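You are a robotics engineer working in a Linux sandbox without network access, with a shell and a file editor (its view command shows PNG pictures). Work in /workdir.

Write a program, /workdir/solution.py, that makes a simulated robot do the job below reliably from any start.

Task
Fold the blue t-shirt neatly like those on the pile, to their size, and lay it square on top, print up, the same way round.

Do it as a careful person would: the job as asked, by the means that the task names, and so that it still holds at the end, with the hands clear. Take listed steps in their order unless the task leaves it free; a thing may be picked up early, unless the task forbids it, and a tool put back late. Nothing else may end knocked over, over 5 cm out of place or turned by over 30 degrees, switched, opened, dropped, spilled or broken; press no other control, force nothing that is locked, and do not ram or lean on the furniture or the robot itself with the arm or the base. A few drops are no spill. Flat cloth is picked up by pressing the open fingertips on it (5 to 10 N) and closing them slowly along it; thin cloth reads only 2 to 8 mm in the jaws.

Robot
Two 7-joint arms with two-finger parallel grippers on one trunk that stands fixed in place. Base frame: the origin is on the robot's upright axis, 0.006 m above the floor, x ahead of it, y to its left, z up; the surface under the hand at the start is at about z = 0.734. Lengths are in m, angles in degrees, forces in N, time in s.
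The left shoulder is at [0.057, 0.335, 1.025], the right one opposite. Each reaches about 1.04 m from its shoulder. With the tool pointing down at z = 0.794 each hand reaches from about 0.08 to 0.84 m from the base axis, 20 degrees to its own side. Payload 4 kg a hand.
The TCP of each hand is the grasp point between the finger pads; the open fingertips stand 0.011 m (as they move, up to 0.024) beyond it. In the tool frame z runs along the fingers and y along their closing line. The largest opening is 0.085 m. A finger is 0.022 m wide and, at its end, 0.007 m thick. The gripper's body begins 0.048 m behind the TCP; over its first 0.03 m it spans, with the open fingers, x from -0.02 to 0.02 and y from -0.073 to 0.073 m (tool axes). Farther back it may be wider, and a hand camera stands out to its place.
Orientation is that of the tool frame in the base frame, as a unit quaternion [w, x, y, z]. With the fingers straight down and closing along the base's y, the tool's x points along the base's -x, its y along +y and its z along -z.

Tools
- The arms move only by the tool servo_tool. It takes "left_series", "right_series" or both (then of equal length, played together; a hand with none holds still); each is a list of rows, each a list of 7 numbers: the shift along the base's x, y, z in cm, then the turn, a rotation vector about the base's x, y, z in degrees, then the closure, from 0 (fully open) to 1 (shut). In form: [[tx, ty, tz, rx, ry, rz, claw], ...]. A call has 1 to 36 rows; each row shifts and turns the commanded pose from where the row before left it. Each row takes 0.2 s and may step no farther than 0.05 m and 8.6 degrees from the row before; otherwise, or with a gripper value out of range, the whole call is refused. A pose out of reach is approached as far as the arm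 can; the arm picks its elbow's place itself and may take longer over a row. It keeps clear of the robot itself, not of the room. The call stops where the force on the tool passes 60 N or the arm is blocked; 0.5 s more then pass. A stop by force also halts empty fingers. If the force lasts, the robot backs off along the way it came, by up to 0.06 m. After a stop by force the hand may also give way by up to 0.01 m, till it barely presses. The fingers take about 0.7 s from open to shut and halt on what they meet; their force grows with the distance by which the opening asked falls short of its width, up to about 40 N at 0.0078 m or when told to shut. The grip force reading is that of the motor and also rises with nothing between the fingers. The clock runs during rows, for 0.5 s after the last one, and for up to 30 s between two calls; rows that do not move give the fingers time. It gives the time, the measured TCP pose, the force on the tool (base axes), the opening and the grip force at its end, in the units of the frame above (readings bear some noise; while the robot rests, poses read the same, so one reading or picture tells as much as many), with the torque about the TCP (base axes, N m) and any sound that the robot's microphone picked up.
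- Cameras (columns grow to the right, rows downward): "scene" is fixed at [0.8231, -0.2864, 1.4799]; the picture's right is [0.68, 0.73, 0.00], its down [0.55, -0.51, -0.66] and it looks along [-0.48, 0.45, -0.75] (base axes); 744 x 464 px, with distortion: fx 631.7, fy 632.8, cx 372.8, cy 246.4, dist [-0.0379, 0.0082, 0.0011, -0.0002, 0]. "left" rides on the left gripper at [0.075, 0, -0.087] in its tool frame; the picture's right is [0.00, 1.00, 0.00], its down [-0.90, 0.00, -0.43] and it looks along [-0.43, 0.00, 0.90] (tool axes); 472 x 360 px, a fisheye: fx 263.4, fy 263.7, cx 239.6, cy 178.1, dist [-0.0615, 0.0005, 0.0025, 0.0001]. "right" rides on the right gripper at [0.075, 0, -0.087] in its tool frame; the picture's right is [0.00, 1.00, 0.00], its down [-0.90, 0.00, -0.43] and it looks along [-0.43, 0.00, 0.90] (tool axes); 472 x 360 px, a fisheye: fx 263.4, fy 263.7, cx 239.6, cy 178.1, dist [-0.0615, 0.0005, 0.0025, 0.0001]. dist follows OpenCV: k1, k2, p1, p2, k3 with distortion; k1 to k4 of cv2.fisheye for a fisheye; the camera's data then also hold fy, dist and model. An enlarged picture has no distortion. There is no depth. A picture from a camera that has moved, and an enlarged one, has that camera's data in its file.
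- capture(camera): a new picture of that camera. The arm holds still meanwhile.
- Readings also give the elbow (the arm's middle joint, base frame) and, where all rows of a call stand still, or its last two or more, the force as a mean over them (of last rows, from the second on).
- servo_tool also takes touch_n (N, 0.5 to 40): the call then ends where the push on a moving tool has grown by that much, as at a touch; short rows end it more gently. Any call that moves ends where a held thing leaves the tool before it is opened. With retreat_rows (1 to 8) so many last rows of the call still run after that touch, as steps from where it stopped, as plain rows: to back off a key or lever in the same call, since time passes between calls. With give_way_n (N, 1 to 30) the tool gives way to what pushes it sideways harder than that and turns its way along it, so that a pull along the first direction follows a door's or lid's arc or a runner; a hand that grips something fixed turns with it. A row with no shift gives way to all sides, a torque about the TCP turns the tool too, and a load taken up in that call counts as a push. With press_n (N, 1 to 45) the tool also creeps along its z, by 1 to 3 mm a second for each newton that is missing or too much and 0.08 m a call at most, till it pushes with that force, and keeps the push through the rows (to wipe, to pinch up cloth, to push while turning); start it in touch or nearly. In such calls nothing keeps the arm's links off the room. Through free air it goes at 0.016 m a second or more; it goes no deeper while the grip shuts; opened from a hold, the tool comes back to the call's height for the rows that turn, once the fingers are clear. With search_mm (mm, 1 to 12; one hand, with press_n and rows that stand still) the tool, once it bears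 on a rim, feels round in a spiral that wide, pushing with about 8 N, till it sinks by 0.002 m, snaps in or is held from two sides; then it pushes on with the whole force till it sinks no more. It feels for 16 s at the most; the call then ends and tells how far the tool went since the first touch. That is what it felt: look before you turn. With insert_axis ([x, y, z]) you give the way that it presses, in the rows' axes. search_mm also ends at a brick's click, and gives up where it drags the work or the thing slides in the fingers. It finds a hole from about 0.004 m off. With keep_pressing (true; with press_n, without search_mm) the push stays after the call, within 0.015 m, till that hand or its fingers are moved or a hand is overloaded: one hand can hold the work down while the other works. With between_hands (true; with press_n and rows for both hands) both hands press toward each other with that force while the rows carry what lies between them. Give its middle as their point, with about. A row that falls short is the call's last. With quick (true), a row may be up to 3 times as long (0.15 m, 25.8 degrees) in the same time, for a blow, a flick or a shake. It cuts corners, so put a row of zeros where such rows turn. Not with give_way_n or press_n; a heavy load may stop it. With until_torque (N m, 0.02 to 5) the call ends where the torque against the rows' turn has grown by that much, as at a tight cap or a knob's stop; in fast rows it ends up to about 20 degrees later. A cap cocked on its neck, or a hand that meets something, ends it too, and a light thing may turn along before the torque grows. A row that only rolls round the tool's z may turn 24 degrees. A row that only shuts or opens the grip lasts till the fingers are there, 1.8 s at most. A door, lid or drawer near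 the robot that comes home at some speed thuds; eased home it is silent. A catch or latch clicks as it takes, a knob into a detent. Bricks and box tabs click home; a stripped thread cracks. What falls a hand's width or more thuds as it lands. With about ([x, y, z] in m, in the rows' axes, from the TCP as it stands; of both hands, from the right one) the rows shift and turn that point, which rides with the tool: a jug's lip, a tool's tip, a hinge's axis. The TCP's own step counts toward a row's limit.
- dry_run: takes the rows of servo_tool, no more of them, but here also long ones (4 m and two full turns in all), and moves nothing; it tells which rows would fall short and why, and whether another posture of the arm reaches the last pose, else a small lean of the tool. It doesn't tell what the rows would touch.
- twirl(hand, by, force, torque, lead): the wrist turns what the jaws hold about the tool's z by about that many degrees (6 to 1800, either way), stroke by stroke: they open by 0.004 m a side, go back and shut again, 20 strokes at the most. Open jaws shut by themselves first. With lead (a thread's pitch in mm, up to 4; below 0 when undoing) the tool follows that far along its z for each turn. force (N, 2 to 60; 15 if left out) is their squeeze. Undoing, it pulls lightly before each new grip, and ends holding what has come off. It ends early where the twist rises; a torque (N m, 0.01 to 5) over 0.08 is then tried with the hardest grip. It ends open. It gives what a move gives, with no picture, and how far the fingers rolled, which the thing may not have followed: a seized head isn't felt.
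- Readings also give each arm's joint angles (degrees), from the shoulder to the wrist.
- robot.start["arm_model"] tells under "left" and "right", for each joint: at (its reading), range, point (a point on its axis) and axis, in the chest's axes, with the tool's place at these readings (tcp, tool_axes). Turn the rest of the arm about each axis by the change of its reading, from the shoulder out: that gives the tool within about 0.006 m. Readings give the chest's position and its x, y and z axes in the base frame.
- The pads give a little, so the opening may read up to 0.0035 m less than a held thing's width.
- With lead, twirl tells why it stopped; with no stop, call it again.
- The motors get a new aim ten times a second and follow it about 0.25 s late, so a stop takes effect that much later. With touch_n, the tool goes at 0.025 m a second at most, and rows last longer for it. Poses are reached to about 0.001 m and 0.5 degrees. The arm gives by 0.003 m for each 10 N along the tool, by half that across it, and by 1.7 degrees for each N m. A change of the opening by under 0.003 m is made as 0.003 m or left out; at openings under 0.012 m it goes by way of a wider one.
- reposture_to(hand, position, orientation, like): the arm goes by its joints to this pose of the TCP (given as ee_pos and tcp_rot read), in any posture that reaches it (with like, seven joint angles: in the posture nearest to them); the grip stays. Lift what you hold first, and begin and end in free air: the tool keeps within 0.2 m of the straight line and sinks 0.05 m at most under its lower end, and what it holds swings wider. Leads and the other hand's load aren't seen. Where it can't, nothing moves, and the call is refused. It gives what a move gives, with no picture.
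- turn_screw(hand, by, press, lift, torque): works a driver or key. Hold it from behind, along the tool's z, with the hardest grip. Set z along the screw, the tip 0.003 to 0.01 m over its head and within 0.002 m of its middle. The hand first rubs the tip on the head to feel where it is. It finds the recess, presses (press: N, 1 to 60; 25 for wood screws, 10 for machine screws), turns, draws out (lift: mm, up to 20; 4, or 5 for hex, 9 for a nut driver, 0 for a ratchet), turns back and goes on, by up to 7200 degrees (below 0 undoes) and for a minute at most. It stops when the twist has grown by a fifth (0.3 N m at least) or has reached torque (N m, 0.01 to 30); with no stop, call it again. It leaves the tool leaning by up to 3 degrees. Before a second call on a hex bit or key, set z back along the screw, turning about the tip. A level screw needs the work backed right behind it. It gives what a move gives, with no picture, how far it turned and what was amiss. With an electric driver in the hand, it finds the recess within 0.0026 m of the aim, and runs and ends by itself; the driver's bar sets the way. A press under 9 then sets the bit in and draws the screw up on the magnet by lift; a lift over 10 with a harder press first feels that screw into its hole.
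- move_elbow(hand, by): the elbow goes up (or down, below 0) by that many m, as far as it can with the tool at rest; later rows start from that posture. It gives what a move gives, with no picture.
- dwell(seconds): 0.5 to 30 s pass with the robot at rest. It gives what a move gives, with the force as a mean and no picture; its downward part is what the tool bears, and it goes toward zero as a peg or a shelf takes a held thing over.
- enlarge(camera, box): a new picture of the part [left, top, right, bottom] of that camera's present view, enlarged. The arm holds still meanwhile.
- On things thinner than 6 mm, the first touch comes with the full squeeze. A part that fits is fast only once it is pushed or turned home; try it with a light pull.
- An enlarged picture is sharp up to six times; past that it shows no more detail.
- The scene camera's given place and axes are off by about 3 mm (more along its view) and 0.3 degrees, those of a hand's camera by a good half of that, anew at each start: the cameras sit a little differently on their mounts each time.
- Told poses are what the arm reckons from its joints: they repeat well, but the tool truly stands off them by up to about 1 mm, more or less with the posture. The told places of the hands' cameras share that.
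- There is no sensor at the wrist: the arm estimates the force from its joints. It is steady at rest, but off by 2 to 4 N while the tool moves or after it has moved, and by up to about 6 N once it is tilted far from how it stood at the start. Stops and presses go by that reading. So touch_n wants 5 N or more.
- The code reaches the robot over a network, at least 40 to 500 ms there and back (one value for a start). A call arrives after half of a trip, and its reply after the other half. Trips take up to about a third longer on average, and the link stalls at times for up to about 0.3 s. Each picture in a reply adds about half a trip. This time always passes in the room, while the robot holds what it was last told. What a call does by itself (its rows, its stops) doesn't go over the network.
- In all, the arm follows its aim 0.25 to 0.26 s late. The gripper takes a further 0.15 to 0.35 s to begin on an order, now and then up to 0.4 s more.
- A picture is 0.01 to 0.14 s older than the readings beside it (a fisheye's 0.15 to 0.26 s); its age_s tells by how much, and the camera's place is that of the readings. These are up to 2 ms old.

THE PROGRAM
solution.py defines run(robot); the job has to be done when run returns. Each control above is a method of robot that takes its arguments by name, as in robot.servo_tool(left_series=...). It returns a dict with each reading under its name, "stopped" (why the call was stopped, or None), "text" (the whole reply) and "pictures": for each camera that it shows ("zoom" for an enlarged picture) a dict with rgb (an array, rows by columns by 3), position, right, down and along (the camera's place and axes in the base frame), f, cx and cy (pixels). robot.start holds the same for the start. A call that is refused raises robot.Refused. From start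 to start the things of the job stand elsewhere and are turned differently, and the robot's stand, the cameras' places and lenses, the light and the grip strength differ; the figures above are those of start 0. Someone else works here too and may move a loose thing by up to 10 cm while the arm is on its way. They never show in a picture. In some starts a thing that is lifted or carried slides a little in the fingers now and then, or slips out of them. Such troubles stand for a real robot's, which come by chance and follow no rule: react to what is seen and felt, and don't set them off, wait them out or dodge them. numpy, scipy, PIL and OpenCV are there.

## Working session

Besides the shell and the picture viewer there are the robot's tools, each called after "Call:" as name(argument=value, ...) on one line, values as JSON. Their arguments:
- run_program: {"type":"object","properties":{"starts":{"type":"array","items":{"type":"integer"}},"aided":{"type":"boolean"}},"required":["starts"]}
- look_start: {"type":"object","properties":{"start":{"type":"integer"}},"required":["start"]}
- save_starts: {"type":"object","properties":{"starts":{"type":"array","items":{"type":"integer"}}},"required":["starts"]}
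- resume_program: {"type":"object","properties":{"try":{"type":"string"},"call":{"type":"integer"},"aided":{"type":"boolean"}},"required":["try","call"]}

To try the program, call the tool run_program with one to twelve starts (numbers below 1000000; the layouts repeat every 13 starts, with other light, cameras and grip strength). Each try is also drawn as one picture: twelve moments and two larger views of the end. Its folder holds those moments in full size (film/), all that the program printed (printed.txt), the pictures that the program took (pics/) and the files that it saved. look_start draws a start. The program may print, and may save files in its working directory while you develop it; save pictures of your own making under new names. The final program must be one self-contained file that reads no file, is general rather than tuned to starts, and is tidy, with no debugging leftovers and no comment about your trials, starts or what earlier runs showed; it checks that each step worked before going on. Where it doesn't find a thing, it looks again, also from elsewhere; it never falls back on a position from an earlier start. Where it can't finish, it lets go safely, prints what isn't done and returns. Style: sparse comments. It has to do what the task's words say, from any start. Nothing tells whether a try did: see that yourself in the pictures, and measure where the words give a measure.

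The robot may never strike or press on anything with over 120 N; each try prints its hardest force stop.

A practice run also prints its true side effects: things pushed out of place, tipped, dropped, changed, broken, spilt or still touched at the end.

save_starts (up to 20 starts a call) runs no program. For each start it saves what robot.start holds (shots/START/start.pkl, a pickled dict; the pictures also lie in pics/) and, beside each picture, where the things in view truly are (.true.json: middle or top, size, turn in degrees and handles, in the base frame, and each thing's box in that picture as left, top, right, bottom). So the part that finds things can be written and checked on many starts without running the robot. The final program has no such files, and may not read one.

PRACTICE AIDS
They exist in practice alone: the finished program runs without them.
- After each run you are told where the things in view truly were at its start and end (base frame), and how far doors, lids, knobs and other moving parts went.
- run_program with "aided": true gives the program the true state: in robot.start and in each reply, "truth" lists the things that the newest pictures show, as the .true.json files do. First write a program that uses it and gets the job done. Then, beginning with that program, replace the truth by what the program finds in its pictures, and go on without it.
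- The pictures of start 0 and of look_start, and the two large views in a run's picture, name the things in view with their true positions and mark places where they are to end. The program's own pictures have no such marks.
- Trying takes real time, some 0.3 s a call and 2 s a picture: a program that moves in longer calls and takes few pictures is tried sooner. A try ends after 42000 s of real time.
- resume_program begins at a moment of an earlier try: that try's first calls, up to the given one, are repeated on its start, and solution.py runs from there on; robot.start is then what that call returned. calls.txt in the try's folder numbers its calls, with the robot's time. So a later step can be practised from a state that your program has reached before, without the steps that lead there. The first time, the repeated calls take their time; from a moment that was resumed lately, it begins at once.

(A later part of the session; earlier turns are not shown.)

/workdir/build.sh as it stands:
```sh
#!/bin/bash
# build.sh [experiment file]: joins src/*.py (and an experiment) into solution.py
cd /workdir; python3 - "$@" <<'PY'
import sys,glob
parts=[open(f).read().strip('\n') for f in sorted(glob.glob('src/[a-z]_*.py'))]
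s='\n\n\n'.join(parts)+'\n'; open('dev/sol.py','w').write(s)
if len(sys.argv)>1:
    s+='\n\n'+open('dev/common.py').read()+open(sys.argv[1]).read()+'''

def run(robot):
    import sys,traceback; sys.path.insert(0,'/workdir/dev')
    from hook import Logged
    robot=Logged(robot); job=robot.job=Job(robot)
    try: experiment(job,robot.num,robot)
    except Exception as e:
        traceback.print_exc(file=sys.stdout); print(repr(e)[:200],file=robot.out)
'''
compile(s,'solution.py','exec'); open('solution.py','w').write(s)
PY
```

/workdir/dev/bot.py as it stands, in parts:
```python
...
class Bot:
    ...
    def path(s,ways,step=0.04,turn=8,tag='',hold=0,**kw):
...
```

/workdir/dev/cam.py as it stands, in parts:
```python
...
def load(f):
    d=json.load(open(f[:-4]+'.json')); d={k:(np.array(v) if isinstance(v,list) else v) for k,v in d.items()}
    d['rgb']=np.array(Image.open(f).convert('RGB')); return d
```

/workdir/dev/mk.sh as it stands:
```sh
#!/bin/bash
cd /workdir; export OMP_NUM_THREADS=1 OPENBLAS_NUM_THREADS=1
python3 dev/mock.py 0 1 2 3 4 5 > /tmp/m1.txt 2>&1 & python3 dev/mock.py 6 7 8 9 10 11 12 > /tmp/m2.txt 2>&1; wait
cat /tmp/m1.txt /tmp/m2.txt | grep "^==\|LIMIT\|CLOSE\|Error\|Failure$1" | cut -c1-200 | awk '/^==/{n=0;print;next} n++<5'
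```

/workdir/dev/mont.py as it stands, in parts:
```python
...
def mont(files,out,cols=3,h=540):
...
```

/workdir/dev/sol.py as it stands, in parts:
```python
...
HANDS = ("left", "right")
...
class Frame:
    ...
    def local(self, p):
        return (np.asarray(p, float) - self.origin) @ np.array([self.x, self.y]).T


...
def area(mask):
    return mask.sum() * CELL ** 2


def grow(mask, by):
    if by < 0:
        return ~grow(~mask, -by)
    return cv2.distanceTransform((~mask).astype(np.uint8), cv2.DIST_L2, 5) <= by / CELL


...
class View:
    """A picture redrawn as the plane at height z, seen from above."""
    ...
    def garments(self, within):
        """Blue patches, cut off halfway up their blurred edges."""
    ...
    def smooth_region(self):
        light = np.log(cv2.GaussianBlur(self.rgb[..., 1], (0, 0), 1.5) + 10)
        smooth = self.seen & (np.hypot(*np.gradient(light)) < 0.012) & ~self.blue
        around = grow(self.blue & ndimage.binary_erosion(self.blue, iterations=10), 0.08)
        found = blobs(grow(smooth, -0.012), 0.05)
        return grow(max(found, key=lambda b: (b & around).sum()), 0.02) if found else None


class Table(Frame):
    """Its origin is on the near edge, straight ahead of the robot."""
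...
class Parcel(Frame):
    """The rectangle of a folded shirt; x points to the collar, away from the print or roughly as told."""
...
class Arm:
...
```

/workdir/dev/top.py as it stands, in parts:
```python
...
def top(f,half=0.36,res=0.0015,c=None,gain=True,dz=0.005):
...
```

View /workdir/v/m.png

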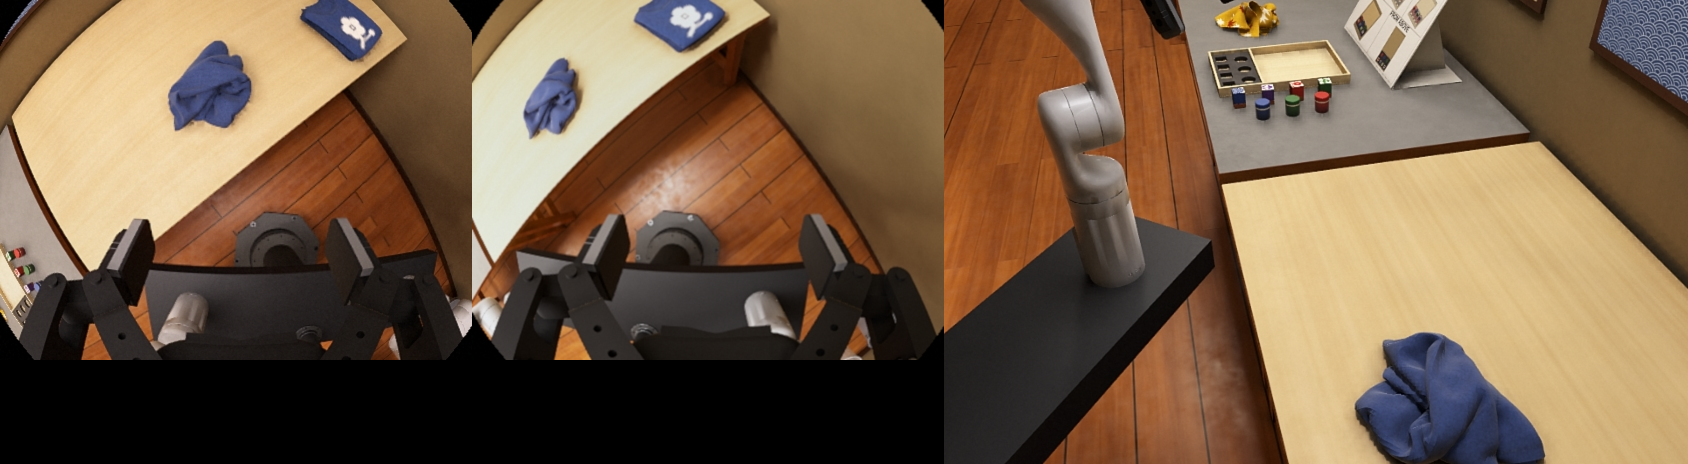

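```bash
cd /workdir && ls shots | sort -n | tr '\n' ' '; python3 - <<'E'
import json,glob,sys
sys.path.insert(0,'dev')
import numpy as np
for f in sorted(glob.glob('runs/020_start356/caps/*.json')):
    j=json.load(open(f)); print(f,j['position'],j['along'],j['truth'])
E
cat runs/020_start356/log.txt; ls shots/5 shots/5/pics; cat shots/5/pics/*scene.true.json
```

```text
0 1 2 3 4 5 6 7 8 9 10 11 12 13 14 15 16 17 18 19 runs/020_start356/caps/004_left.json [0.4113, 0.2005, 1.3808] [-0.0069, 0.0043, -1.0] [{"name": "blue t-shirt", "centre": [0.641, 0.275, 0.774], "corners": [[0.531, 0.236, 0.754], [0.639, 0.174, 0.779], [0.775, 0.262, 0.756], [0.602, 0.383, 0.756]], "top_z": 0.821, "own_corners": [[0.659, 0.28, 0.749], [0.598, 0.306, 0.749], [0.558, 0.321, 0.753], [0.738, 0.256, 0.749]], "lies_open": 0.24, "neck": [0.571, 0.366, 0.75]}]
runs/020_start356/caps/005_right.json [0.4098, -0.2008, 1.3812] [-0.0064, 0.0045, -1.0] [{"name": "blue t-shirt", "centre": [0.641, 0.275, 0.774], "corners": [[0.531, 0.236, 0.754], [0.639, 0.174, 0.779], [0.775, 0.262, 0.756], [0.602, 0.383, 0.756]], "top_z": 0.821, "own_corners": [[0.659, 0.28, 0.749], [0.598, 0.306, 0.749], [0.558, 0.321, 0.753], [0.738, 0.256, 0.749]], "lies_open": 0.24, "neck": [0.571, 0.366, 0.75]}]
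runs/020_start356/caps/006_scene.json [0.702, -0.2537, 1.4595] [-0.3199, 0.6969, -0.6418] [{"name": "blue t-shirt", "centre": [0.641, 0.275, 0.774], "corners": [[0.531, 0.236, 0.754], [0.639, 0.174, 0.779], [0.775, 0.262, 0.756], [0.602, 0.383, 0.756]], "top_z": 0.821, "own_corners": [[0.659, 0.28, 0.749], [0.598, 0.306, 0.749], [0.558, 0.321, 0.753], [0.738, 0.256, 0.749]], "lies_open": 0.24, "neck": [0.571, 0.366, 0.75]}]
{'long': 0.003, 'pull': 0.012, 'land': 0.017, 'wipe': 0.065, 'ahead': 0.008, 'pin': 0.062, 'lift': 0.08, 'sdip': 12, 'sbite': 0.035, 'shorts': [0, 0.06, 0.1, 0.14, 0.17, 0.2], 'far': 1.15}
#1 attempt/survey/reposture t=9.1 real=7 R[ 0.38 -0.2   1.27] F[ 0  1 -2] w85.3 g0 q-3,-31 e-0.37 
#2 attempt/survey/reposture t=18.9 real=15 L[0.38 0.2  1.27] F[ 0  0 -1] w85.3 g0 q0,-32 e-0.37 
#3 attempt/survey t=19.9 real=16 e-0.37 
#4 cap left attempt/survey/view ([[0.659, 0.28, 0.749], [0.598, 0.306, 0.749], [0.558, 0.321, 0.753], [0.738, 0.256, 0.749]], [0.571, 0.366, 0.75], 0.24)
#5 cap right attempt/survey/view ([[0.659, 0.28, 0.749], [0.598, 0.306, 0.749], [0.558, 0.321, 0.753], [0.738, 0.256, 0.749]], [0.571, 0.366, 0.75], 0.24)
#6 cap scene attempt/survey/view ([[0.659, 0.28, 0.749], [0.598, 0.306, 0.749], [0.558, 0.321, 0.753], [0.738, 0.256, 0.749]], [0.571, 0.366, 0.75], 0.24)
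FAILED the pile was not found
#7 step_aside/travel t=23.8 real=23 L[0.549 0.548 1.25 ] F[ 0 -1 -2] w85.3 g0 q46,42 R[ 0.38 -0.2   1.27] F[-1  0 -1] w85.3 g0 q-3,-31 e-0.37 
Traceback (most recent call last):
  File "solution.py", line 1177, in run
    try: experiment(job,robot.num,robot)
         ~~~~~~~~~~^^^^^^^^^^^^^^^^^^^^^
  File "solution.py", line 1170, in experiment
    job.step_aside('left'); job.rig.look('right',job.pile.origin+[-0.1,0.06],job.top+0.02); job.rig.view('scene')
                                                 ^^^^^^^^^^^^^^^
AttributeError: 'NoneType' object has no attribute 'origin'
shots/5:
pics
start.pkl

shots/5/pics:
000_left.json
000_left.png
000_left.true.json
000_right.json
000_right.png
000_right.true.json
000_scene.json
000_scene.png
000_scene.true.json
{"time_s": 0.0, "things": [{"name": "blue t-shirt", "centre": [0.525, 0.005, 0.766], "corners": [[0.42, 0.056, 0.745], [0.452, -0.064, 0.771], [0.611, -0.099, 0.747], [0.574, 0.109, 0.748]], "top_z": 0.813, "own_corners": [[0.542, -0.004, 0.741], [0.516, 0.058, 0.741], [0.5, 0.097, 0.745], [0.581, -0.077, 0.741]], "lies_open": 0.24, "neck": [0.541, 0.119, 0.741], "box": [246, 330, 486, 495]}, {"name": "folded blue t-shirt", "centre": [0.418, -0.421, 0.771], "size": [0.189, 0.229, 0.021], "yaw": -87.0, "tilt": 0, "foot_top_z": [0.761, 0.781], "box": [86, 177, 257, 283]}, {"name": "folded blue t-shirt", "centre": [0.431, -0.411, 0.75], "size": [0.189, 0.229, 0.021], "yaw": -90.0, "tilt": 0, "foot_top_z": [0.737, 0.762], "box": [91, 215, 261, 298]}]}
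```

```bash
cd /workdir && python3 - <<'E'
import glob,re,collections
import numpy as np
D=collections.defaultdict(dict)
for d in sorted(glob.glob('runs/0*_start*')):
    try: t=open(d+'/log.txt').read()
    except: continue
    m=re.findall(r'^pile \[(.*)\]',t,re.M)
    if m:
        s=int(d.split('start')[1]); P=np.array(m[0].split(),float)
        D[s%13][s]=P
for k in sorted(D):
    print(k,' '.join(f'{s}:({P[1]:.2f},{P[2]:.2f},{P[3]:.0f})' for s,P in sorted(D[k].items())))
E
```

```text
Traceback (most recent call last):
  File "<stdin>", line 12, in <module>
  File "<stdin>", line 12, in <genexpr>
IndexError: index 2 is out of bounds for axis 0 with size 2
```

Call:
save_starts(starts=[1001,1002,1003,1004,1005,1006,1007,1008,1009,1010,1011,1012,1013,1014,1015,1016,1017,1018,1019,1020])

```text
shots/1001: start.pkl, pics/000_scene.true.json, pics/000_right.true.json, pics/000_left.true.json
shots/1002: start.pkl, pics/000_scene.true.json, pics/000_right.true.json, pics/000_left.true.json
shots/1003: start.pkl, pics/000_scene.true.json, pics/000_right.true.json, pics/000_left.true.json
shots/1004: start.pkl, pics/000_scene.true.json, pics/000_right.true.json, pics/000_left.true.json
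shots/1005: start.pkl, pics/000_scene.true.json, pics/000_right.true.json, pics/000_left.true.json
shots/1006: start.pkl, pics/000_scene.true.json, pics/000_right.true.json, pics/000_left.true.json
shots/1007: start.pkl, pics/000_scene.true.json, pics/000_right.true.json, pics/000_left.true.json
shots/1008: start.pkl, pics/000_scene.true.json, pics/000_right.true.json, pics/000_left.true.json
shots/1009: start.pkl, pics/000_scene.true.json, pics/000_right.true.json, pics/000_left.true.json
shots/1010: start.pkl, pics/000_scene.true.json, pics/000_right.true.json, pics/000_left.true.json
shots/1011: start.pkl, pics/000_scene.true.json, pics/000_right.true.json, pics/000_left.true.json
shots/1012: start.pkl, pics/000_scene.true.json, pics/000_right.true.json, pics/000_left.true.json
shots/1013: start.pkl, pics/000_scene.true.json, pics/000_right.true.json, pics/000_left.true.json
shots/1014: start.pkl, pics/000_scene.true.json, pics/000_right.true.json, pics/000_left.true.json
shots/1015: start.pkl, pics/000_scene.true.json, pics/000_right.true.json, pics/000_left.true.json
shots/1016: start.pkl, pics/000_scene.true.json, pics/000_right.true.json, pics/000_left.true.json
shots/1017: start.pkl, pics/000_scene.true.json, pics/000_right.true.json, pics/000_left.true.json
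shots/1018: start.pkl, pics/000_scene.true.json, pics/000_right.true.json, pics/000_left.true.json
shots/1019: start.pkl, pics/000_scene.true.json, pics/000_right.true.json, pics/000_left.true.json
shots/1020: start.pkl, pics/000_scene.true.json, pics/000_right.true.json, pics/000_left.true.json
```

```bash
cd /workdir; cat > dev/stands.py <<'E'
# stand of each start against the base start of its layout, from the shirt's true keypoints
import glob,re,collections,json,sys
import numpy as np
def keys(things):
    t=[t for t in things or [] if 'neck' in t]
    return np.array(t[0]['own_corners']+[t[0]['neck']])[:,:2] if t else None
def allthings(d):
    out={}
    for f in glob.glob(d+'/pics/000*.true.json'):
        for t in json.load(open(f))['things']: out[(t['name'],round(t['centre'][2],2))]=t
    return list(out.values())
K={}
for d in glob.glob('/workdir/shots/*'):
    k=keys(allthings(d))
    if k is not None: K[int(d.split('/')[-1])]=k
for d in sorted(glob.glob('/workdir/runs/0*_start*')):
    s=int(d.split('start')[1]); fs=sorted(glob.glob(d+'/caps/*.json'))
    if fs and s not in K:
        try: k=keys(json.loads(json.load(open(fs[0]))['truth']))
        except Exception: k=None
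        if k is not None: K[s]=k
def fit(A,B):
    a,b=A-A.mean(0),B-B.mean(0); ang=np.arctan2((a[:,0]*b[:,1]-a[:,1]*b[:,0]).sum(),(a*b).sum())
    R=np.array([[np.cos(ang),-np.sin(ang)],[np.sin(ang),np.cos(ang)]]); t=B.mean(0)-R@A.mean(0)
    return np.degrees(ang),t,np.abs(a@R.T-b).max()
if __name__=='__main__':
  for L in range(13):
    S=sorted(s for s in K if s%13==L)
    out=[]
    for s in S[1:]:
        a,t,e=fit(K[s],K[L])   # robot's place and heading in the base start's frame
        if abs(a)>float(sys.argv[1]) or np.hypot(*t)>float(sys.argv[2]): out.append(f'{s}:({t[0]:.2f},{t[1]:.2f},{a:.0f}'+(f',!{e:.2f}' if e>0.01 else '')+')')
    print(L,len(S),*out)
E
python3 dev/stands.py 0 0
```

```text
0 9 260:(-0.00,0.00,-0) 299:(-0.00,0.00,-0)
1 9 14:(-0.20,0.00,0) 274:(-0.20,0.00,0) 352:(-0.20,0.00,0) 1002:(-0.20,0.00,0) 1015:(-0.20,0.00,0)
2 7
3 9 1004:(0.11,0.09,0)
4 9
5 9 278:(-0.15,-0.03,-0) 291:(-0.15,-0.03,-0) 356:(-0.12,0.27,-45)
6 9
7 7
8 7 268:(0.05,-0.10,-0) 294:(0.05,-0.10,-0) 307:(0.15,-0.10,0) 1009:(0.00,0.00,-0)
9 8
10 15
11 7
12 7 298:(-0.00,0.00,-0) 363:(-0.00,0.00,-0)
```

Call:
save_starts(starts=[1032,1045,1058,1071,1084,1097,1110,1123,1136,1149,1022,1035,1048,1061,1074,1030,1043,1056,1069,1082])

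```text
shots/1032: start.pkl, pics/000_scene.true.json, pics/000_right.true.json, pics/000_left.true.json
shots/1045: start.pkl, pics/000_scene.true.json, pics/000_right.true.json, pics/000_left.true.json
shots/1058: start.pkl, pics/000_scene.true.json, pics/000_right.true.json, pics/000_left.true.json
shots/1071: start.pkl, pics/000_scene.true.json, pics/000_right.true.json, pics/000_left.true.json
shots/1084: start.pkl, pics/000_scene.true.json, pics/000_right.true.json, pics/000_left.true.json
shots/1097: start.pkl, pics/000_scene.true.json, pics/000_right.true.json, pics/000_left.true.json
shots/1110: start.pkl, pics/000_scene.true.json, pics/000_right.true.json, pics/000_left.true.json
shots/1123: start.pkl, pics/000_scene.true.json, pics/000_right.true.json, pics/000_left.true.json
shots/1136: start.pkl, pics/000_scene.true.json, pics/000_right.true.json, pics/000_left.true.json
shots/1149: start.pkl, pics/000_scene.true.json, pics/000_right.true.json, pics/000_left.true.json
shots/1022: start.pkl, pics/000_scene.true.json, pics/000_right.true.json, pics/000_left.true.json
shots/1035: start.pkl, pics/000_scene.true.json, pics/000_right.true.json, pics/000_left.true.json
shots/1048: start.pkl, pics/000_scene.true.json, pics/000_right.true.json, pics/000_left.true.json
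shots/1061: start.pkl, pics/000_scene.true.json, pics/000_right.true.json, pics/000_left.true.json
shots/1074: start.pkl, pics/000_scene.true.json, pics/000_right.true.json, pics/000_left.true.json
shots/1030: start.pkl, pics/000_scene.true.json, pics/000_right.true.json, pics/000_left.true.json
shots/1043: start.pkl, pics/000_scene.true.json, pics/000_right.true.json, pics/000_left.true.json
shots/1056: start.pkl, pics/000_scene.true.json, pics/000_right.true.json, pics/000_left.true.json
shots/1069: start.pkl, pics/000_scene.true.json, pics/000_right.true.json, pics/000_left.true.json
shots/1082: start.pkl, pics/000_scene.true.json, pics/000_right.true.json, pics/000_left.true.json
```

Call:
save_starts(starts=[1021,1023,1024,1025,1026,1027,1028,1029,1031,1033,1034,1036,1037,1038,1039,1040,1041,1042,1044,1046])

```text
shots/1021: start.pkl, pics/000_scene.true.json, pics/000_right.true.json, pics/000_left.true.json
shots/1023: start.pkl, pics/000_scene.true.json, pics/000_right.true.json, pics/000_left.true.json
shots/1024: start.pkl, pics/000_scene.true.json, pics/000_right.true.json, pics/000_left.true.json
shots/1025: start.pkl, pics/000_scene.true.json, pics/000_right.true.json, pics/000_left.true.json
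shots/1026: start.pkl, pics/000_scene.true.json, pics/000_right.true.json, pics/000_left.true.json
shots/1027: start.pkl, pics/000_scene.true.json, pics/000_right.true.json, pics/000_left.true.json
shots/1028: start.pkl, pics/000_scene.true.json, pics/000_right.true.json, pics/000_left.true.json
shots/1029: start.pkl, pics/000_scene.true.json, pics/000_right.true.json, pics/000_left.true.json
shots/1031: start.pkl, pics/000_scene.true.json, pics/000_right.true.json, pics/000_left.true.json
shots/1033: start.pkl, pics/000_scene.true.json, pics/000_right.true.json, pics/000_left.true.json
shots/1034: start.pkl, pics/000_scene.true.json, pics/000_right.true.json, pics/000_left.true.json
shots/1036: start.pkl, pics/000_scene.true.json, pics/000_right.true.json, pics/000_left.true.json
shots/1037: start.pkl, pics/000_scene.true.json, pics/000_right.true.json, pics/000_left.true.json
shots/1038: start.pkl, pics/000_scene.true.json, pics/000_right.true.json, pics/000_left.true.json
shots/1039: start.pkl, pics/000_scene.true.json, pics/000_right.true.json, pics/000_left.true.json
shots/1040: start.pkl, pics/000_scene.true.json, pics/000_right.true.json, pics/000_left.true.json
shots/1041: start.pkl, pics/000_scene.true.json, pics/000_right.true.json, pics/000_left.true.json
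shots/1042: start.pkl, pics/000_scene.true.json, pics/000_right.true.json, pics/000_left.true.json
shots/1044: start.pkl, pics/000_scene.true.json, pics/000_right.true.json, pics/000_left.true.json
shots/1046: start.pkl, pics/000_scene.true.json, pics/000_right.true.json, pics/000_left.true.json
```

Call:
save_starts(starts=[500001,500002,500003,500004,500005,500006,500007,500008,500009,500010,500011,500012,500013,777777,888888,999999,123456,234567,345678,456789])

```text
shots/500001: start.pkl, pics/000_scene.true.json, pics/000_right.true.json, pics/000_left.true.json
shots/500002: start.pkl, pics/000_scene.true.json, pics/000_right.true.json, pics/000_left.true.json
shots/500003: start.pkl, pics/000_scene.true.json, pics/000_right.true.json, pics/000_left.true.json
shots/500004: start.pkl, pics/000_scene.true.json, pics/000_right.true.json, pics/000_left.true.json
shots/500005: start.pkl, pics/000_scene.true.json, pics/000_right.true.json, pics/000_left.true.json
shots/500006: start.pkl, pics/000_scene.true.json, pics/000_right.true.json, pics/000_left.true.json
shots/500007: start.pkl, pics/000_scene.true.json, pics/000_right.true.json, pics/000_left.true.json
shots/500008: start.pkl, pics/000_scene.true.json, pics/000_right.true.json, pics/000_left.true.json
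shots/500009: start.pkl, pics/000_scene.true.json, pics/000_right.true.json, pics/000_left.true.json
shots/500010: start.pkl, pics/000_scene.true.json, pics/000_right.true.json, pics/000_left.true.json
shots/500011: start.pkl, pics/000_scene.true.json, pics/000_right.true.json, pics/000_left.true.json
shots/500012: start.pkl, pics/000_scene.true.json, pics/000_right.true.json, pics/000_left.true.json
shots/500013: start.pkl, pics/000_scene.true.json, pics/000_right.true.json, pics/000_left.true.json
shots/777777: start.pkl, pics/000_scene.true.json, pics/000_right.true.json, pics/000_left.true.json
shots/888888: start.pkl, pics/000_scene.true.json, pics/000_right.true.json, pics/000_left.true.json
shots/999999: start.pkl, pics/000_scene.true.json, pics/000_right.true.json, pics/000_left.true.json
shots/123456: start.pkl, pics/000_scene.true.json, pics/000_right.true.json, pics/000_left.true.json
shots/234567: start.pkl, pics/000_scene.true.json, pics/000_right.true.json, pics/000_left.true.json
shots/345678: start.pkl, pics/000_scene.true.json, pics/000_right.true.json, pics/000_left.true.json
shots/456789: start.pkl, pics/000_scene.true.json, pics/000_right.true.json, pics/000_left.true.json
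```

```bash
cd /workdir; python3 dev/stands.py 1 0.01
```

```text
0 15
1 12 14:(-0.20,0.00,0) 274:(-0.20,0.00,0) 352:(-0.20,0.00,0) 1002:(-0.20,0.00,0) 1015:(-0.20,0.00,0) 1028:(-0.20,0.00,0) 1041:(-0.20,0.00,0) 500007:(-0.20,0.00,0)
2 10
3 15 1004:(0.11,0.09,0) 1043:(0.10,-0.01,0) 1056:(0.10,-0.01,0) 1069:(-0.24,0.08,-0) 1082:(0.11,0.09,0)
4 12
5 20 278:(-0.15,-0.03,-0) 291:(-0.15,-0.03,-0) 356:(-0.12,0.27,-45) 1032:(0.02,0.20,-0) 1045:(-0.12,0.27,-45) 1058:(-0.12,0.27,-45) 1071:(0.02,0.20,-0) 1084:(0.02,0.20,-0) 1097:(0.02,0.20,-0) 1136:(-0.12,0.27,-45) 500011:(0.02,0.20,-0)
6 12
7 10
8 17 268:(0.05,-0.10,-0) 294:(0.05,-0.10,-0) 307:(0.15,-0.10,0) 500001:(0.15,-0.10,0)
9 11
10 18
11 10
12 10
```

```bash
cd /workdir && cat dev/mk2.sh; ls dev; cat dev/mock*.py | head -120; python3 - <<'E'
import sys; sys.path.insert(0,'dev')
from stands import *
np.set_printoptions(precision=2,suppress=True)
for L in range(13):
    S=sorted(s for s in K if s%13==L)
    P=None
    for s in S:
        import os
        if os.path.exists(f'shots/{s}'):
            T=[t for t in allthings(f'shots/{s}') if 'yaw' in t]
            if T:
                t=max(T,key=lambda t:t['centre'][2]); a,tt,e=fit(K[s],K[L]); r=np.radians(a); R=np.array([[np.cos(r),-np.sin(r)],[np.sin(r),np.cos(r)]])
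                P=(R@t['centre'][:2]+tt,t['yaw']+90+a,len(T)); break
    seen=[]
    for s in S:
        a,tt,e=fit(K[L],K[s]); r=np.radians(a); R=np.array([[np.cos(r),-np.sin(r)],[np.sin(r),np.cos(r)]])
        if any(np.hypot(*(tt-q))<0.02 for q in seen): continue
        seen.append(tt)
        print(L,s,'shirt',K[s].mean(0),'pile',P and (R@P[0]+tt,round(P[1]+a),P[2]))
E
```

```text
#!/bin/bash
/workdir/dev/mk.sh; grep -h "^==\|^trail\|^stack\|^pull\|^spread\|^work" /tmp/m1.txt /tmp/m2.txt | awk '/^==/{print " L" $2; next} /^trail/{printf "%s %s; ",$1,$3; next} {printf "%s %s; ",$1,$2}'
__pycache__
bench.py
bot.py
cam.py
common.py
e1.py
e2.py
e3.py
e4.py
e5.py
e6.py
e7.py
e8.py
ed.py
end.py
fin.py
grips.py
hook.py
kin.py
masks.pkl
mk.sh
mk2.sh
mock.py
mont.py
old_b_move.py
seq.py
sol.py
src_010
src_012
src_013
src_014
src_016
src_017
src_018
src_020
stands.py
t1.py
t10.py
t2.py
t3.py
t4.py
t5.py
t6.py
t7.py
t8.py
t9.py
top.py
# kinematic stand-in: checks rows and joint limits, shows a fixed top view
import os,sys,glob,pickle; sys.path[:0]=['/workdir/dev']
sys.path.insert(0,'/workdir')
import numpy as np
from solution import *
from cam import load
class Mock:
    class Refused(Exception): pass
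    def __init__(s,i):
        s.start=pickle.load(open(f'/workdir/shots/{i}/start.pkl','rb')); s.i=i; s.t=0
        s.arms={h:Arm(s.start['arm_model'][h],np.array(s.start['chest position'])) for h in HANDS}
        s.q={h:np.radians(s.start[h+'_joint angles']) for h in HANDS}; s.c={h:0 for h in HANDS}; s.ey=9; s.gap=1
    def state(s,stopped=None):
        r={'stopped':stopped,'text':'','clock':s.t}
        for h in HANDS:
            p,R,P,_=s.arms[h].forward(s.q[h]); x,y,z,w=Rotation.from_matrix(R).as_quat()
            r.update({h+'_ee_pos':p.tolist(),h+'_tcp_rot':[w,x,y,z],h+'_elbow':P[3].tolist(),h+'_gripper_width':max(0.005,0.085*(1-s.c[h])),h+'_grasp_force':30,h+'_force':[0,0,0],h+'_joint angles':np.degrees(s.q[h]).tolist()})
        return r
    def dwell(s,seconds): return s.state()
    def reposture_to(s,hand,position,orientation,like):
        s.q[hand]=np.radians(like); assert dist(s.arms[hand].forward(s.q[hand])[0],position)<0.003; return s.state()
    def move_elbow(s,hand,by):
        a=s.arms[hand]; q=s.q[hand]; p,R,_,_=a.forward(q)
        for _ in range(60):
            y,Ry,P,A=a.forward(q); J=np.vstack([np.cross(A,y-P).T,A.T]); n=np.linalg.svd(J)[2][-1]; g=np.cross(A[:3],P[3]-P[:3])[:,2]@n[:3]
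            q=q+np.clip(2*g,-.05,.05)*n+np.linalg.pinv(J)@np.r_[p-y,Rotation.from_matrix(R@Ry.T).as_rotvec()]
        s.q[hand]=q; s.t+=2; return s.state()
    def capture(s,camera):
        return {'pictures':{camera:load(sorted(glob.glob(f'/workdir/runs/01[12]_start{s.i}/caps/00[45]_{camera.replace("scene","left")}.png'))[-1])}}
    def servo_tool(s,quick=False,touch_n=None,**kw):
        import traceback
        who='/'.join(f.name for f in traceback.extract_stack()[:-1] if f.filename.endswith('solution.py') and f.name not in('go','move','experiment'))
        hs=[h for h in HANDS if h+'_series' in kw]; tg={h:list(s.arms[h].forward(s.q[h])[:2]) for h in hs}; said=set()
        for k in range(len(kw[hs[0]+'_series'])):
            s.t+=0.2
            for h in hs:
                row=np.array(kw[h+'_series'][k]); m=3 if quick else 1; a=s.arms[h]
                assert dist(row[:3],0)<=5*m and dist(row[3:6],0)<=8.6*m and 0<=row[6]<=1,row
                tg[h]=[tg[h][0]+row[:3]/100,Rotation.from_rotvec(row[3:6],degrees=True).as_matrix()@tg[h][1]]; s.c[h]=row[6]; q=s.q[h]
                for _ in range(6):
                    y,Ry,P,A=a.forward(q); e=np.r_[tg[h][0]-y,Rotation.from_matrix(tg[h][1]@Ry.T).as_rotvec()]
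                    J=np.vstack([np.cross(A,y-P).T,A.T]); q=q+J.T@np.linalg.solve(J@J.T+1e-5*np.eye(6),e)
                s.q[h]=q; bad=(q<a.range[:,0]+0.03)|(q>a.range[:,1]-0.03)
                if (bad.any() or dist(e,0)>0.003) and h not in said: said.add(h); print('  LIMIT',who,h,k,np.degrees(q).round(),y.round(2))
                if h=='right' and hasattr(s.job,'table'):
                    w=P[3,1]
                    if w<s.ey: s.ey=w; s.eyw=who+str(k)
                if touch_n and len(hs)==1 and y[2]<(0.762 if h=='left' else 0.805): return s.state('touch')
            B=[]
            for h in HANDS:
                p,R,P,_=s.arms[h].forward(s.q[h]); B.append(np.vstack([p+HAND_BALLS[:,:3]@R.T]+[a+t*(b-a) for a,b in((P[5],P[3]),(P[3],P[1])) for t in(0,.33,.66)]))
            r=np.minimum(RADII,0.055); G=dist(B[0][:,None],B[1][None])-r-r[:,None]; g=G.min(); s.gap=min(s.gap,g)
            if g<0.012 and 'g' not in said: said.add('g'); print('  CLOSE',who,k,round(g,3),np.unravel_index(G.argmin(),G.shape))
        s.t+=1
        if os.environ.get("Q"): print(who,*[np.degrees(s.q[h]).round().astype(int) for h in hs])
        return s.state()
if __name__=='__main__':
    import time,json; np.set_printoptions(precision=3,suppress=True,legacy='1.25')
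    for i in map(int,sys.argv[1:] or range(13)):
        import solution; solution.common_height=lambda *a:0.78
        m=Mock(i); j=Job(m); m.fake=1; m.job=j; m.truth=[{'own_corners':np.random.rand(4,3).tolist(),'neck':[0,0,0]}]; t=time.time()
        try: experiment(j,i,m)
        except Failure as e: print(repr(e))
        print('==',i,j.bench.origin.round(2),round(m.t),'wall',round(m.ey,2),m.eyw,round(j.table.world([0,j.table.right])[1],2),round(m.gap,3),round(time.time()-t))
0 0 shirt [0.69 0.14] pile (array([ 0.56, -0.16]), -6, 2)
1 1 shirt [0.45 0.02] pile (array([ 0.44, -0.38]), -2, 2)
1 14 shirt [0.65 0.01] pile (array([ 0.64, -0.39]), -2, 2)
2 2 shirt [0.62 0.02] pile (array([ 0.52, -0.37]), -6, 2)
3 3 shirt [0.64 0.05] pile (array([ 0.56, -0.29]), 21, 2)
3 1004 shirt [ 0.53 -0.04] pile (array([ 0.45, -0.38]), 21, 2)
3 1043 shirt [0.55 0.06] pile (array([ 0.46, -0.28]), 21, 2)
3 1069 shirt [ 0.89 -0.03] pile (array([ 0.81, -0.37]), 21, 2)
4 4 shirt [0.61 0.11] pile (array([ 0.58, -0.27]), -27, 2)
5 5 shirt [0.54 0.04] pile (array([ 0.42, -0.42]), 3, 2)
5 278 shirt [0.69 0.07] pile (array([ 0.57, -0.39]), 3, 2)
5 356 shirt [0.62 0.31] pile (array([ 0.87, -0.1 ]), 48, 2)
5 1032 shirt [ 0.51 -0.16] pile (array([ 0.4 , -0.62]), 3, 2)
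6 6 shirt [ 0.61 -0.1 ] pile (array([ 0.52, -0.38]), 3, 2)
7 7 shirt [0.65 0.06] pile (array([ 0.61, -0.26]), -24, 2)
8 8 shirt [0.68 0.04] pile (array([ 0.66, -0.34]), 10, 2)
8 268 shirt [0.63 0.14] pile (array([ 0.62, -0.24]), 10, 2)
8 307 shirt [0.53 0.14] pile (array([ 0.51, -0.23]), 10, 2)
9 9 shirt [0.61 0.21] pile (array([ 0.62, -0.2 ]), 6, 2)
10 10 shirt [ 0.62 -0.2 ] pile (array([ 0.64, -0.68]), 28, 2)
11 11 shirt [ 0.63 -0.1 ] pile (array([ 0.56, -0.45]), 19, 2)
12 12 shirt [ 0.63 -0.02] pile (array([ 0.69, -0.3 ]), -4, 2)
```

```bash
cd /workdir && python3 - <<'E'
import sys,glob,json,re; sys.path.insert(0,'dev')
import numpy as np
from top import top; from mont import mont
ims=[]
for s in (400,413,426):
    d=f'runs/020_start{s}'; fs=sorted(glob.glob(d+'/caps/*.png')); who=[json.load(open(f[:-4]+'.json'))['who'] for f in fs]
    P=np.array(re.findall(r'^pile \[(.*)\]',open(d+'/log.txt').read(),re.M)[-1].split(),float)
    for f,w in zip(fs,who):
        if 'stack/parcel_at' in w: ims.append(top(f,0.16,0.32/380,dz=0.012,c=P[1:3]+[-0.13,0.25]))
        if 'stack/locate' in w: ims.append(top(f,0.16,0.32/380,dz=0.04,c=P[1:3]))
        if 'inspect' in w: ims.append(top(f,0.16,0.32/380,dz=0.05,c=P[1:3]))
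    from PIL import Image
    ims.append(np.array(Image.open(fs[-2]).crop((100,20,380,300)).resize((380,380))))
mont(ims,'v/m.png',4,380)
E
grep -hE -A1 '^(stack|pull|parcel|laid|pile)' runs/020_start413/log.txt | cut -c1-220 | grep -v '^--'; grep -E 'pull_onto' runs/020_start413/log.txt | cut -c1-200;  grep -h '^pinch' runs/020_start4{00,13,26}/log.txt | tail -40 | awk 'NR%1==0' | tail -3
```

```text
pile [ 0.04   0.641 -0.681 28.243  0.224  0.184  0.913]
#14 attempt/survey/feel t=43.5 real=43 R[ 0.641 -0.681  0.848] F[1 1 0] w42.0 g0 q33,12 e-0.47 
pile [ 0.038  0.641 -0.681 28.074  0.224  0.185  0.919]
#22 attempt/choose_bench/park/travel t=62.8 real=65 L[0.489 0.08  1.268] F[-1  1  0] w85.2 g0 q-10,-38 R[ 0.5   -0.251  1.271] F[-1  0  3] w85.2 g0 q17,-12 e-0.32 
parcel [ 0.001 -0.001] -0.8 [0.233 0.188 0.906]
#117 attempt/stack/locate_pile/parcel_at/step_aside/travel t=336.4 real=4457 L[0.55  0.55  1.252] F[0 1 0] w85.2 g0 q38,40 R[ 0.55  -0.35   1.249] F[1 1 3] w85.2 g0 q2,11 e-0.35 
pile [ 0.038  0.641 -0.681 28.192  0.224  0.184  0.918]
#121 attempt/stack/park/travel t=344.9 real=4464 L[0.49  0.082 1.271] F[ 0  0 -1] w84.8 g0 q16,-33 R[ 0.5   -0.251  1.27 ] F[2 2 3] w85.2 g0 q-4,-14 e-0.33 
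stack 2444 0.064 0
stack 61 0.064 0
 left 181(2,6) 181(2,7) 186(13,3) 181(12,-4) 182(13,-7) 182(11,-10) 160(6,-9) 139(5,-15) 118(11,-31) 117(12,-27) 117(10,-26) 117(10,-24) 117(11,-24) 116(12,-23) 115(16,-22) 115(19,-24)
parcel [ 0.001 -0.006] 2.9 [0.215 0.187 0.925]
pull 2 
 right 211(-2,3) 211(-2,3) 211(-1,2) 211(0,-0) 208(1,-2) 208(2,-4) 208(3,-5) 208(6,-10) 208(10,-15)
laid [  0.028   0.893 -10.     -0.008   0.014]
#153 attempt/inspect/park/travel t=425.3 real=6121 L[0.491 0.081 1.271] F[1 0 1] w85.2 g0 q13,-32 R[ 0.499 -0.251  1.27 ] F[0 2 2] w85.2 g0 q-2,-14 e-0.33 
#142 attempt/stack/pull_onto_pile/pinch/travel t=399.1 real=5726 L[0.55  0.549 1.252] F[0 1 0] w85.2 g0 q35,40 R[ 0.604 -0.516  0.908] F[ 1 -1 -1] w55.6 g0 q4,53 e-0.43 
#143 attempt/stack/pull_onto_pile/pinch/seize/close_on t=401.0 real=5742 R[ 0.604 -0.516  0.77 ] F[0 1 4] w56.0 g0 q2,55 e-0.45 
#144 attempt/stack/pull_onto_pile/pinch/seize/close_on t=402.8 real=5782 R[ 0.605 -0.516  0.769] F[0 1 8] w56.4 g2 q2,55 e-0.45 
#145 attempt/stack/pull_onto_pile/pinch/seize/close_on t=405.0 real=5833 R[ 0.592 -0.496  0.775] F[ 2 -2 11] w4.8 g24 q2,53 e-0.44 
#146 attempt/stack/pull_onto_pile/follow t=409.3 real=5975 R[ 0.667 -0.73   0.823] F[1 1 4] w4.4 g24 q5,62 e-0.54 
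#147 attempt/stack/pull_onto_pile/release t=412.8 real=6072 R[ 0.684 -0.764  0.827] F[-1  0  1] w27.6 g0 q6,62 e-0.54 
#148 attempt/stack/pull_onto_pile/release/part t=414.9 real=6111 R[ 0.683 -0.763  0.963] F[1 1 2] w30.4 g0 q7,61 e-0.51 
pinch 0 l off -0.2 lean 2 w 8.4 g 18
pinch 0 r off -0.7 lean -0 w 8.4 g 20
pinch 0 r off -0.6 lean 0 w 8.7 g 20
```

View /workdir/v/m.png

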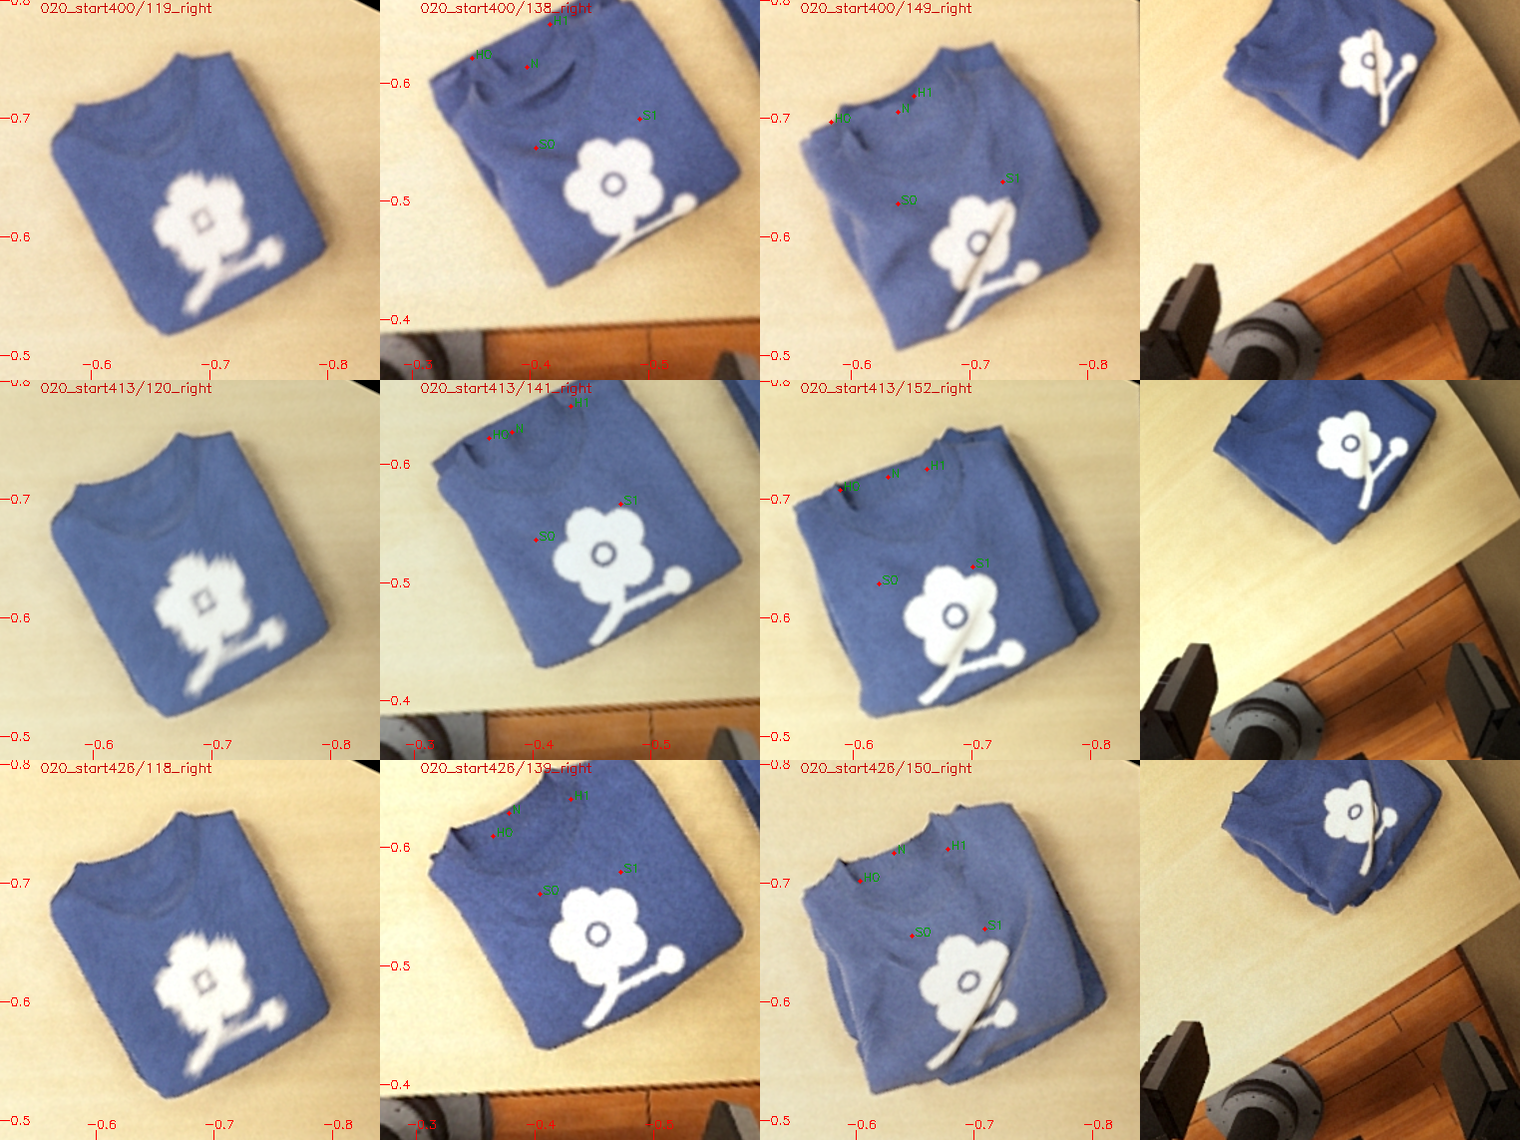

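```bash
cd /workdir && cat dev/mk.sh dev/common.py dev/ed.py; python3 - <<'E'
import sys,pickle; sys.path.insert(0,'dev')
from stands import K,fit
import numpy as np
T={}
for s in K:
    a,t,e=fit(K[s%13],K[s]); T[s]=(a,t)
pickle.dump(T,open('dev/stands.pkl','wb'))
E
cat > dev/fakepic.py <<'E'
import pickle,glob,numpy as np
from cam import load
T=pickle.load(open('/workdir/dev/stands.pkl','rb'))
ALL=[0,1,14,2,3,1004,1043,1069,4,5,278,1045,1032,6,7,8,268,500001,9,10,11,12]
def fakepic(s,camera):
    p=load(sorted(glob.glob(f'/workdir/runs/01[12]_start{s%13}/caps/00[45]_{camera.replace("scene","left")}.png'))[-1])
    a,t=T[s]; r=np.radians(a); R=np.array([[np.cos(r),-np.sin(r),0],[np.sin(r),np.cos(r),0],[0,0,1]])
    p['position']=R@p['position']+np.r_[t,0]
    for k in('right','down','along'): p[k]=R@p[k]
    return p
E
./build.sh dev/e6.py; python3 - <<'E'
import sys,pickle; sys.path.insert(0,'dev')
from fakepic import *
from sol import *
np.set_printoptions(precision=2,suppress=True)
st=pickle.load(open('shots/2/start.pkl','rb')); A={h:Arm(st['arm_model'][h],np.array(st['chest position'])) for h in HANDS}
print(A['left'].shoulder,A['left'].upper,A['left'].fore,A['left'].hand)
for s in ALL:
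    vs=[View(fakepic(s,h),0.74) for h in HANDS]; t=Table(vs)
    P=max((Parcel(g) for g in vs[1].garments(t.mask)),key=lambda p:area(p.motif))
    print(s,'angle %.0f edge %.2f depth %.2f right %.2f left %.2f'%(t.angle,t.origin@t.x,t.depth,t.right,t.left),'pile',t.local(P.origin),round(P.angle-t.angle))
vs=[View(load(f),0.74) for f in sorted(glob.glob('runs/020_start356/caps/*.png'))]; t=Table(vs[:2]); print(t.angle,t.origin@t.x,t.depth,t.right,t.left)
from PIL import Image
ims=[]
for v in vs[:2]:
    im=v.rgb.copy(); im[~v.seen]*=0.4; im[t.mask&~grow(t.mask,-0.004)]=(255,0,0); r=v.smooth_region(); im[r&~grow(r,-0.004)]=(0,255,0); ims.append(im[::-1,::-1])
    print([(area(p.motif),p.fullness,p.origin) for p in map(Parcel,v.garments(t.mask))])
Image.fromarray(np.hstack(ims).astype(np.uint8)).resize((1500,420)).save('v/m.png')
E
```

```text
#!/bin/bash
cd /workdir; export OMP_NUM_THREADS=1 OPENBLAS_NUM_THREADS=1
python3 dev/mock.py 0 1 2 3 4 5 > /tmp/m1.txt 2>&1 & python3 dev/mock.py 6 7 8 9 10 11 12 > /tmp/m2.txt 2>&1; wait
cat /tmp/m1.txt /tmp/m2.txt | grep "^==\|LIMIT\|CLOSE\|Error\|Failure$1" | cut -c1-200 | awk '/^==/{n=0;print;next} n++<5'
def restore(job,d,upto):
    """state of a job from the pictures of an earlier try; returns the last parcel"""
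    import glob,re; from cam import load
    d='/workdir/runs/'+d; ps=[load(f) for f in sorted(glob.glob(d+'/caps/*.png')) if int(f.split('/')[-1][:3])<=upto]
    rig=job.rig; rig.z=ps[-1]['z']; job.table=rig.table=Table([View(p,0.74) for p in ps[:2]])
    P=np.array(re.findall(r'^pile \[(.*)\]',open(d+'/log.txt').read(),re.M)[-1].split(),float); job.top=P[0]
    def get(p,dz,c,r=None): return Parcel(min(View(p,p['z']+dz).garments(grow(job.table.mask,0.02)),key=lambda g:dist(places(g).mean(0),c)),r)
    job.pile=get([p for p in ps if 'locate_pile' in p['who']][-1],job.top-0.012,P[1:3])
    park=job.park; job.park=lambda:None; job.choose_bench(); job.park=park
    p=[p for p in ps if 'parcel_at' in p['who'] and 'locate_pile' not in p['who']][-1]
    return get(p,0.012,p['position'][:2],job.table.angle-90 if 'fold_in_half' in p['who'] else job.pile.angle)
def spy(rig,names,cams=('left','right','scene')):
    for name in names:
        def wrapped(*a,f=getattr(rig,name),**k):
            r=f(*a,**k); rig.robot.dwell(seconds=0.5)
            for c in cams: rig.robot.capture(camera=c)
            return r
        setattr(rig,name,wrapped)
class Ed:
    def __init__(s,p): s.p='/workdir/src/'+p; s.s=open(s.p).read()
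    def rep(s,a,b,cnt=1):
        assert a in s.s,a
        s.s=s.s.replace(a,b,cnt)
    def cut(s,a,b,new):
        i=s.s.index(a); j=s.s.index(b,i) if b else len(s.s)
        s.s=s.s[:i]+new+s.s[j:]
    def __enter__(s): return s
    def __exit__(s,t,*a):
        if t is None: open(s.p,'w').write(s.s)
[0.06 0.33 1.02] 0.42085425030525714 0.314462096285069 0.30950012924068393
0 angle 5 edge 0.38 depth 0.69 right -0.57 left 0.68 pile [ 0.16 -0.21] -12
1 angle -2 edge 0.20 depth 0.70 right -0.58 left 0.69 pile [ 0.26 -0.37] 0
14 angle -3 edge 0.40 depth 0.70 right -0.58 left 0.69 pile [ 0.26 -0.37] 0
2 angle -7 edge 0.32 depth 0.69 right -0.50 left 0.75 pile [ 0.24 -0.31] 0
3 angle -7 edge 0.34 depth 0.70 right -0.55 left 0.72 pile [ 0.26 -0.23] 28
1004 angle -7 edge 0.24 depth 0.70 right -0.65 left 0.62 pile [ 0.26 -0.33] 28
1043 angle -7 edge 0.24 depth 0.70 right -0.55 left 0.72 pile [ 0.26 -0.23] 28
1069 angle -7 edge 0.59 depth 0.69 right -0.61 left 0.66 pile [ 0.26 -0.28] 28
4 angle -6 edge 0.30 depth 0.70 right -0.51 left 0.76 pile [ 0.31 -0.2 ] -21
5 angle -6 edge 0.31 depth 0.69 right -0.58 left 0.67 pile [ 0.15 -0.38] 9
278 angle -6 edge 0.46 depth 0.69 right -0.53 left 0.72 pile [ 0.15 -0.33] 9
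1045 angle 39 edge 0.46 depth 0.69 right -0.83 left 0.43 pile [ 0.15 -0.63] 9
1032 angle -6 edge 0.31 depth 0.69 right -0.79 left 0.47 pile [ 0.15 -0.58] 9
6 angle -4 edge 0.34 depth 0.69 right -0.65 left 0.61 pile [ 0.21 -0.34] 7
7 angle -3 edge 0.44 depth 0.68 right -0.57 left 0.68 pile [ 0.19 -0.23] -22
8 angle -1 edge 0.39 depth 0.68 right -0.63 left 0.61 pile [ 0.28 -0.33] 11
268 angle -1 edge 0.34 depth 0.68 right -0.53 left 0.71 pile [ 0.28 -0.23] 11
500001 angle -1 edge 0.24 depth 0.68 right -0.53 left 0.71 pile [ 0.28 -0.23] 11
9 angle 7 edge 0.35 depth 0.70 right -0.55 left 0.71 pile [ 0.25 -0.27] 0
10 angle 3 edge 0.37 depth 0.70 right -0.90 left 0.36 pile [ 0.25 -0.73] 25
11 angle -6 edge 0.35 depth 0.68 right -0.65 left 0.60 pile [ 0.26 -0.4 ] 25
12 angle 5 edge 0.36 depth 0.68 right -0.66 left 0.59 pile [ 0.3  -0.35] -9
38.65980911254883 0.4588384920290948 0.7040313395290474 -0.5684724971956138 0.43291363421958196
[(np.float64(0.0), np.float64(0.7149540902120324), array([0.64, 0.29])), (np.float64(0.0), np.float64(0.6811722219813678), array([ 0.83, -0.05]))]
[(np.float64(0.0), np.float64(0.7275908520300822), array([0.65, 0.3 ])), (np.float64(0.0), np.float64(0.692387237563451), array([ 0.83, -0.04]))]
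```

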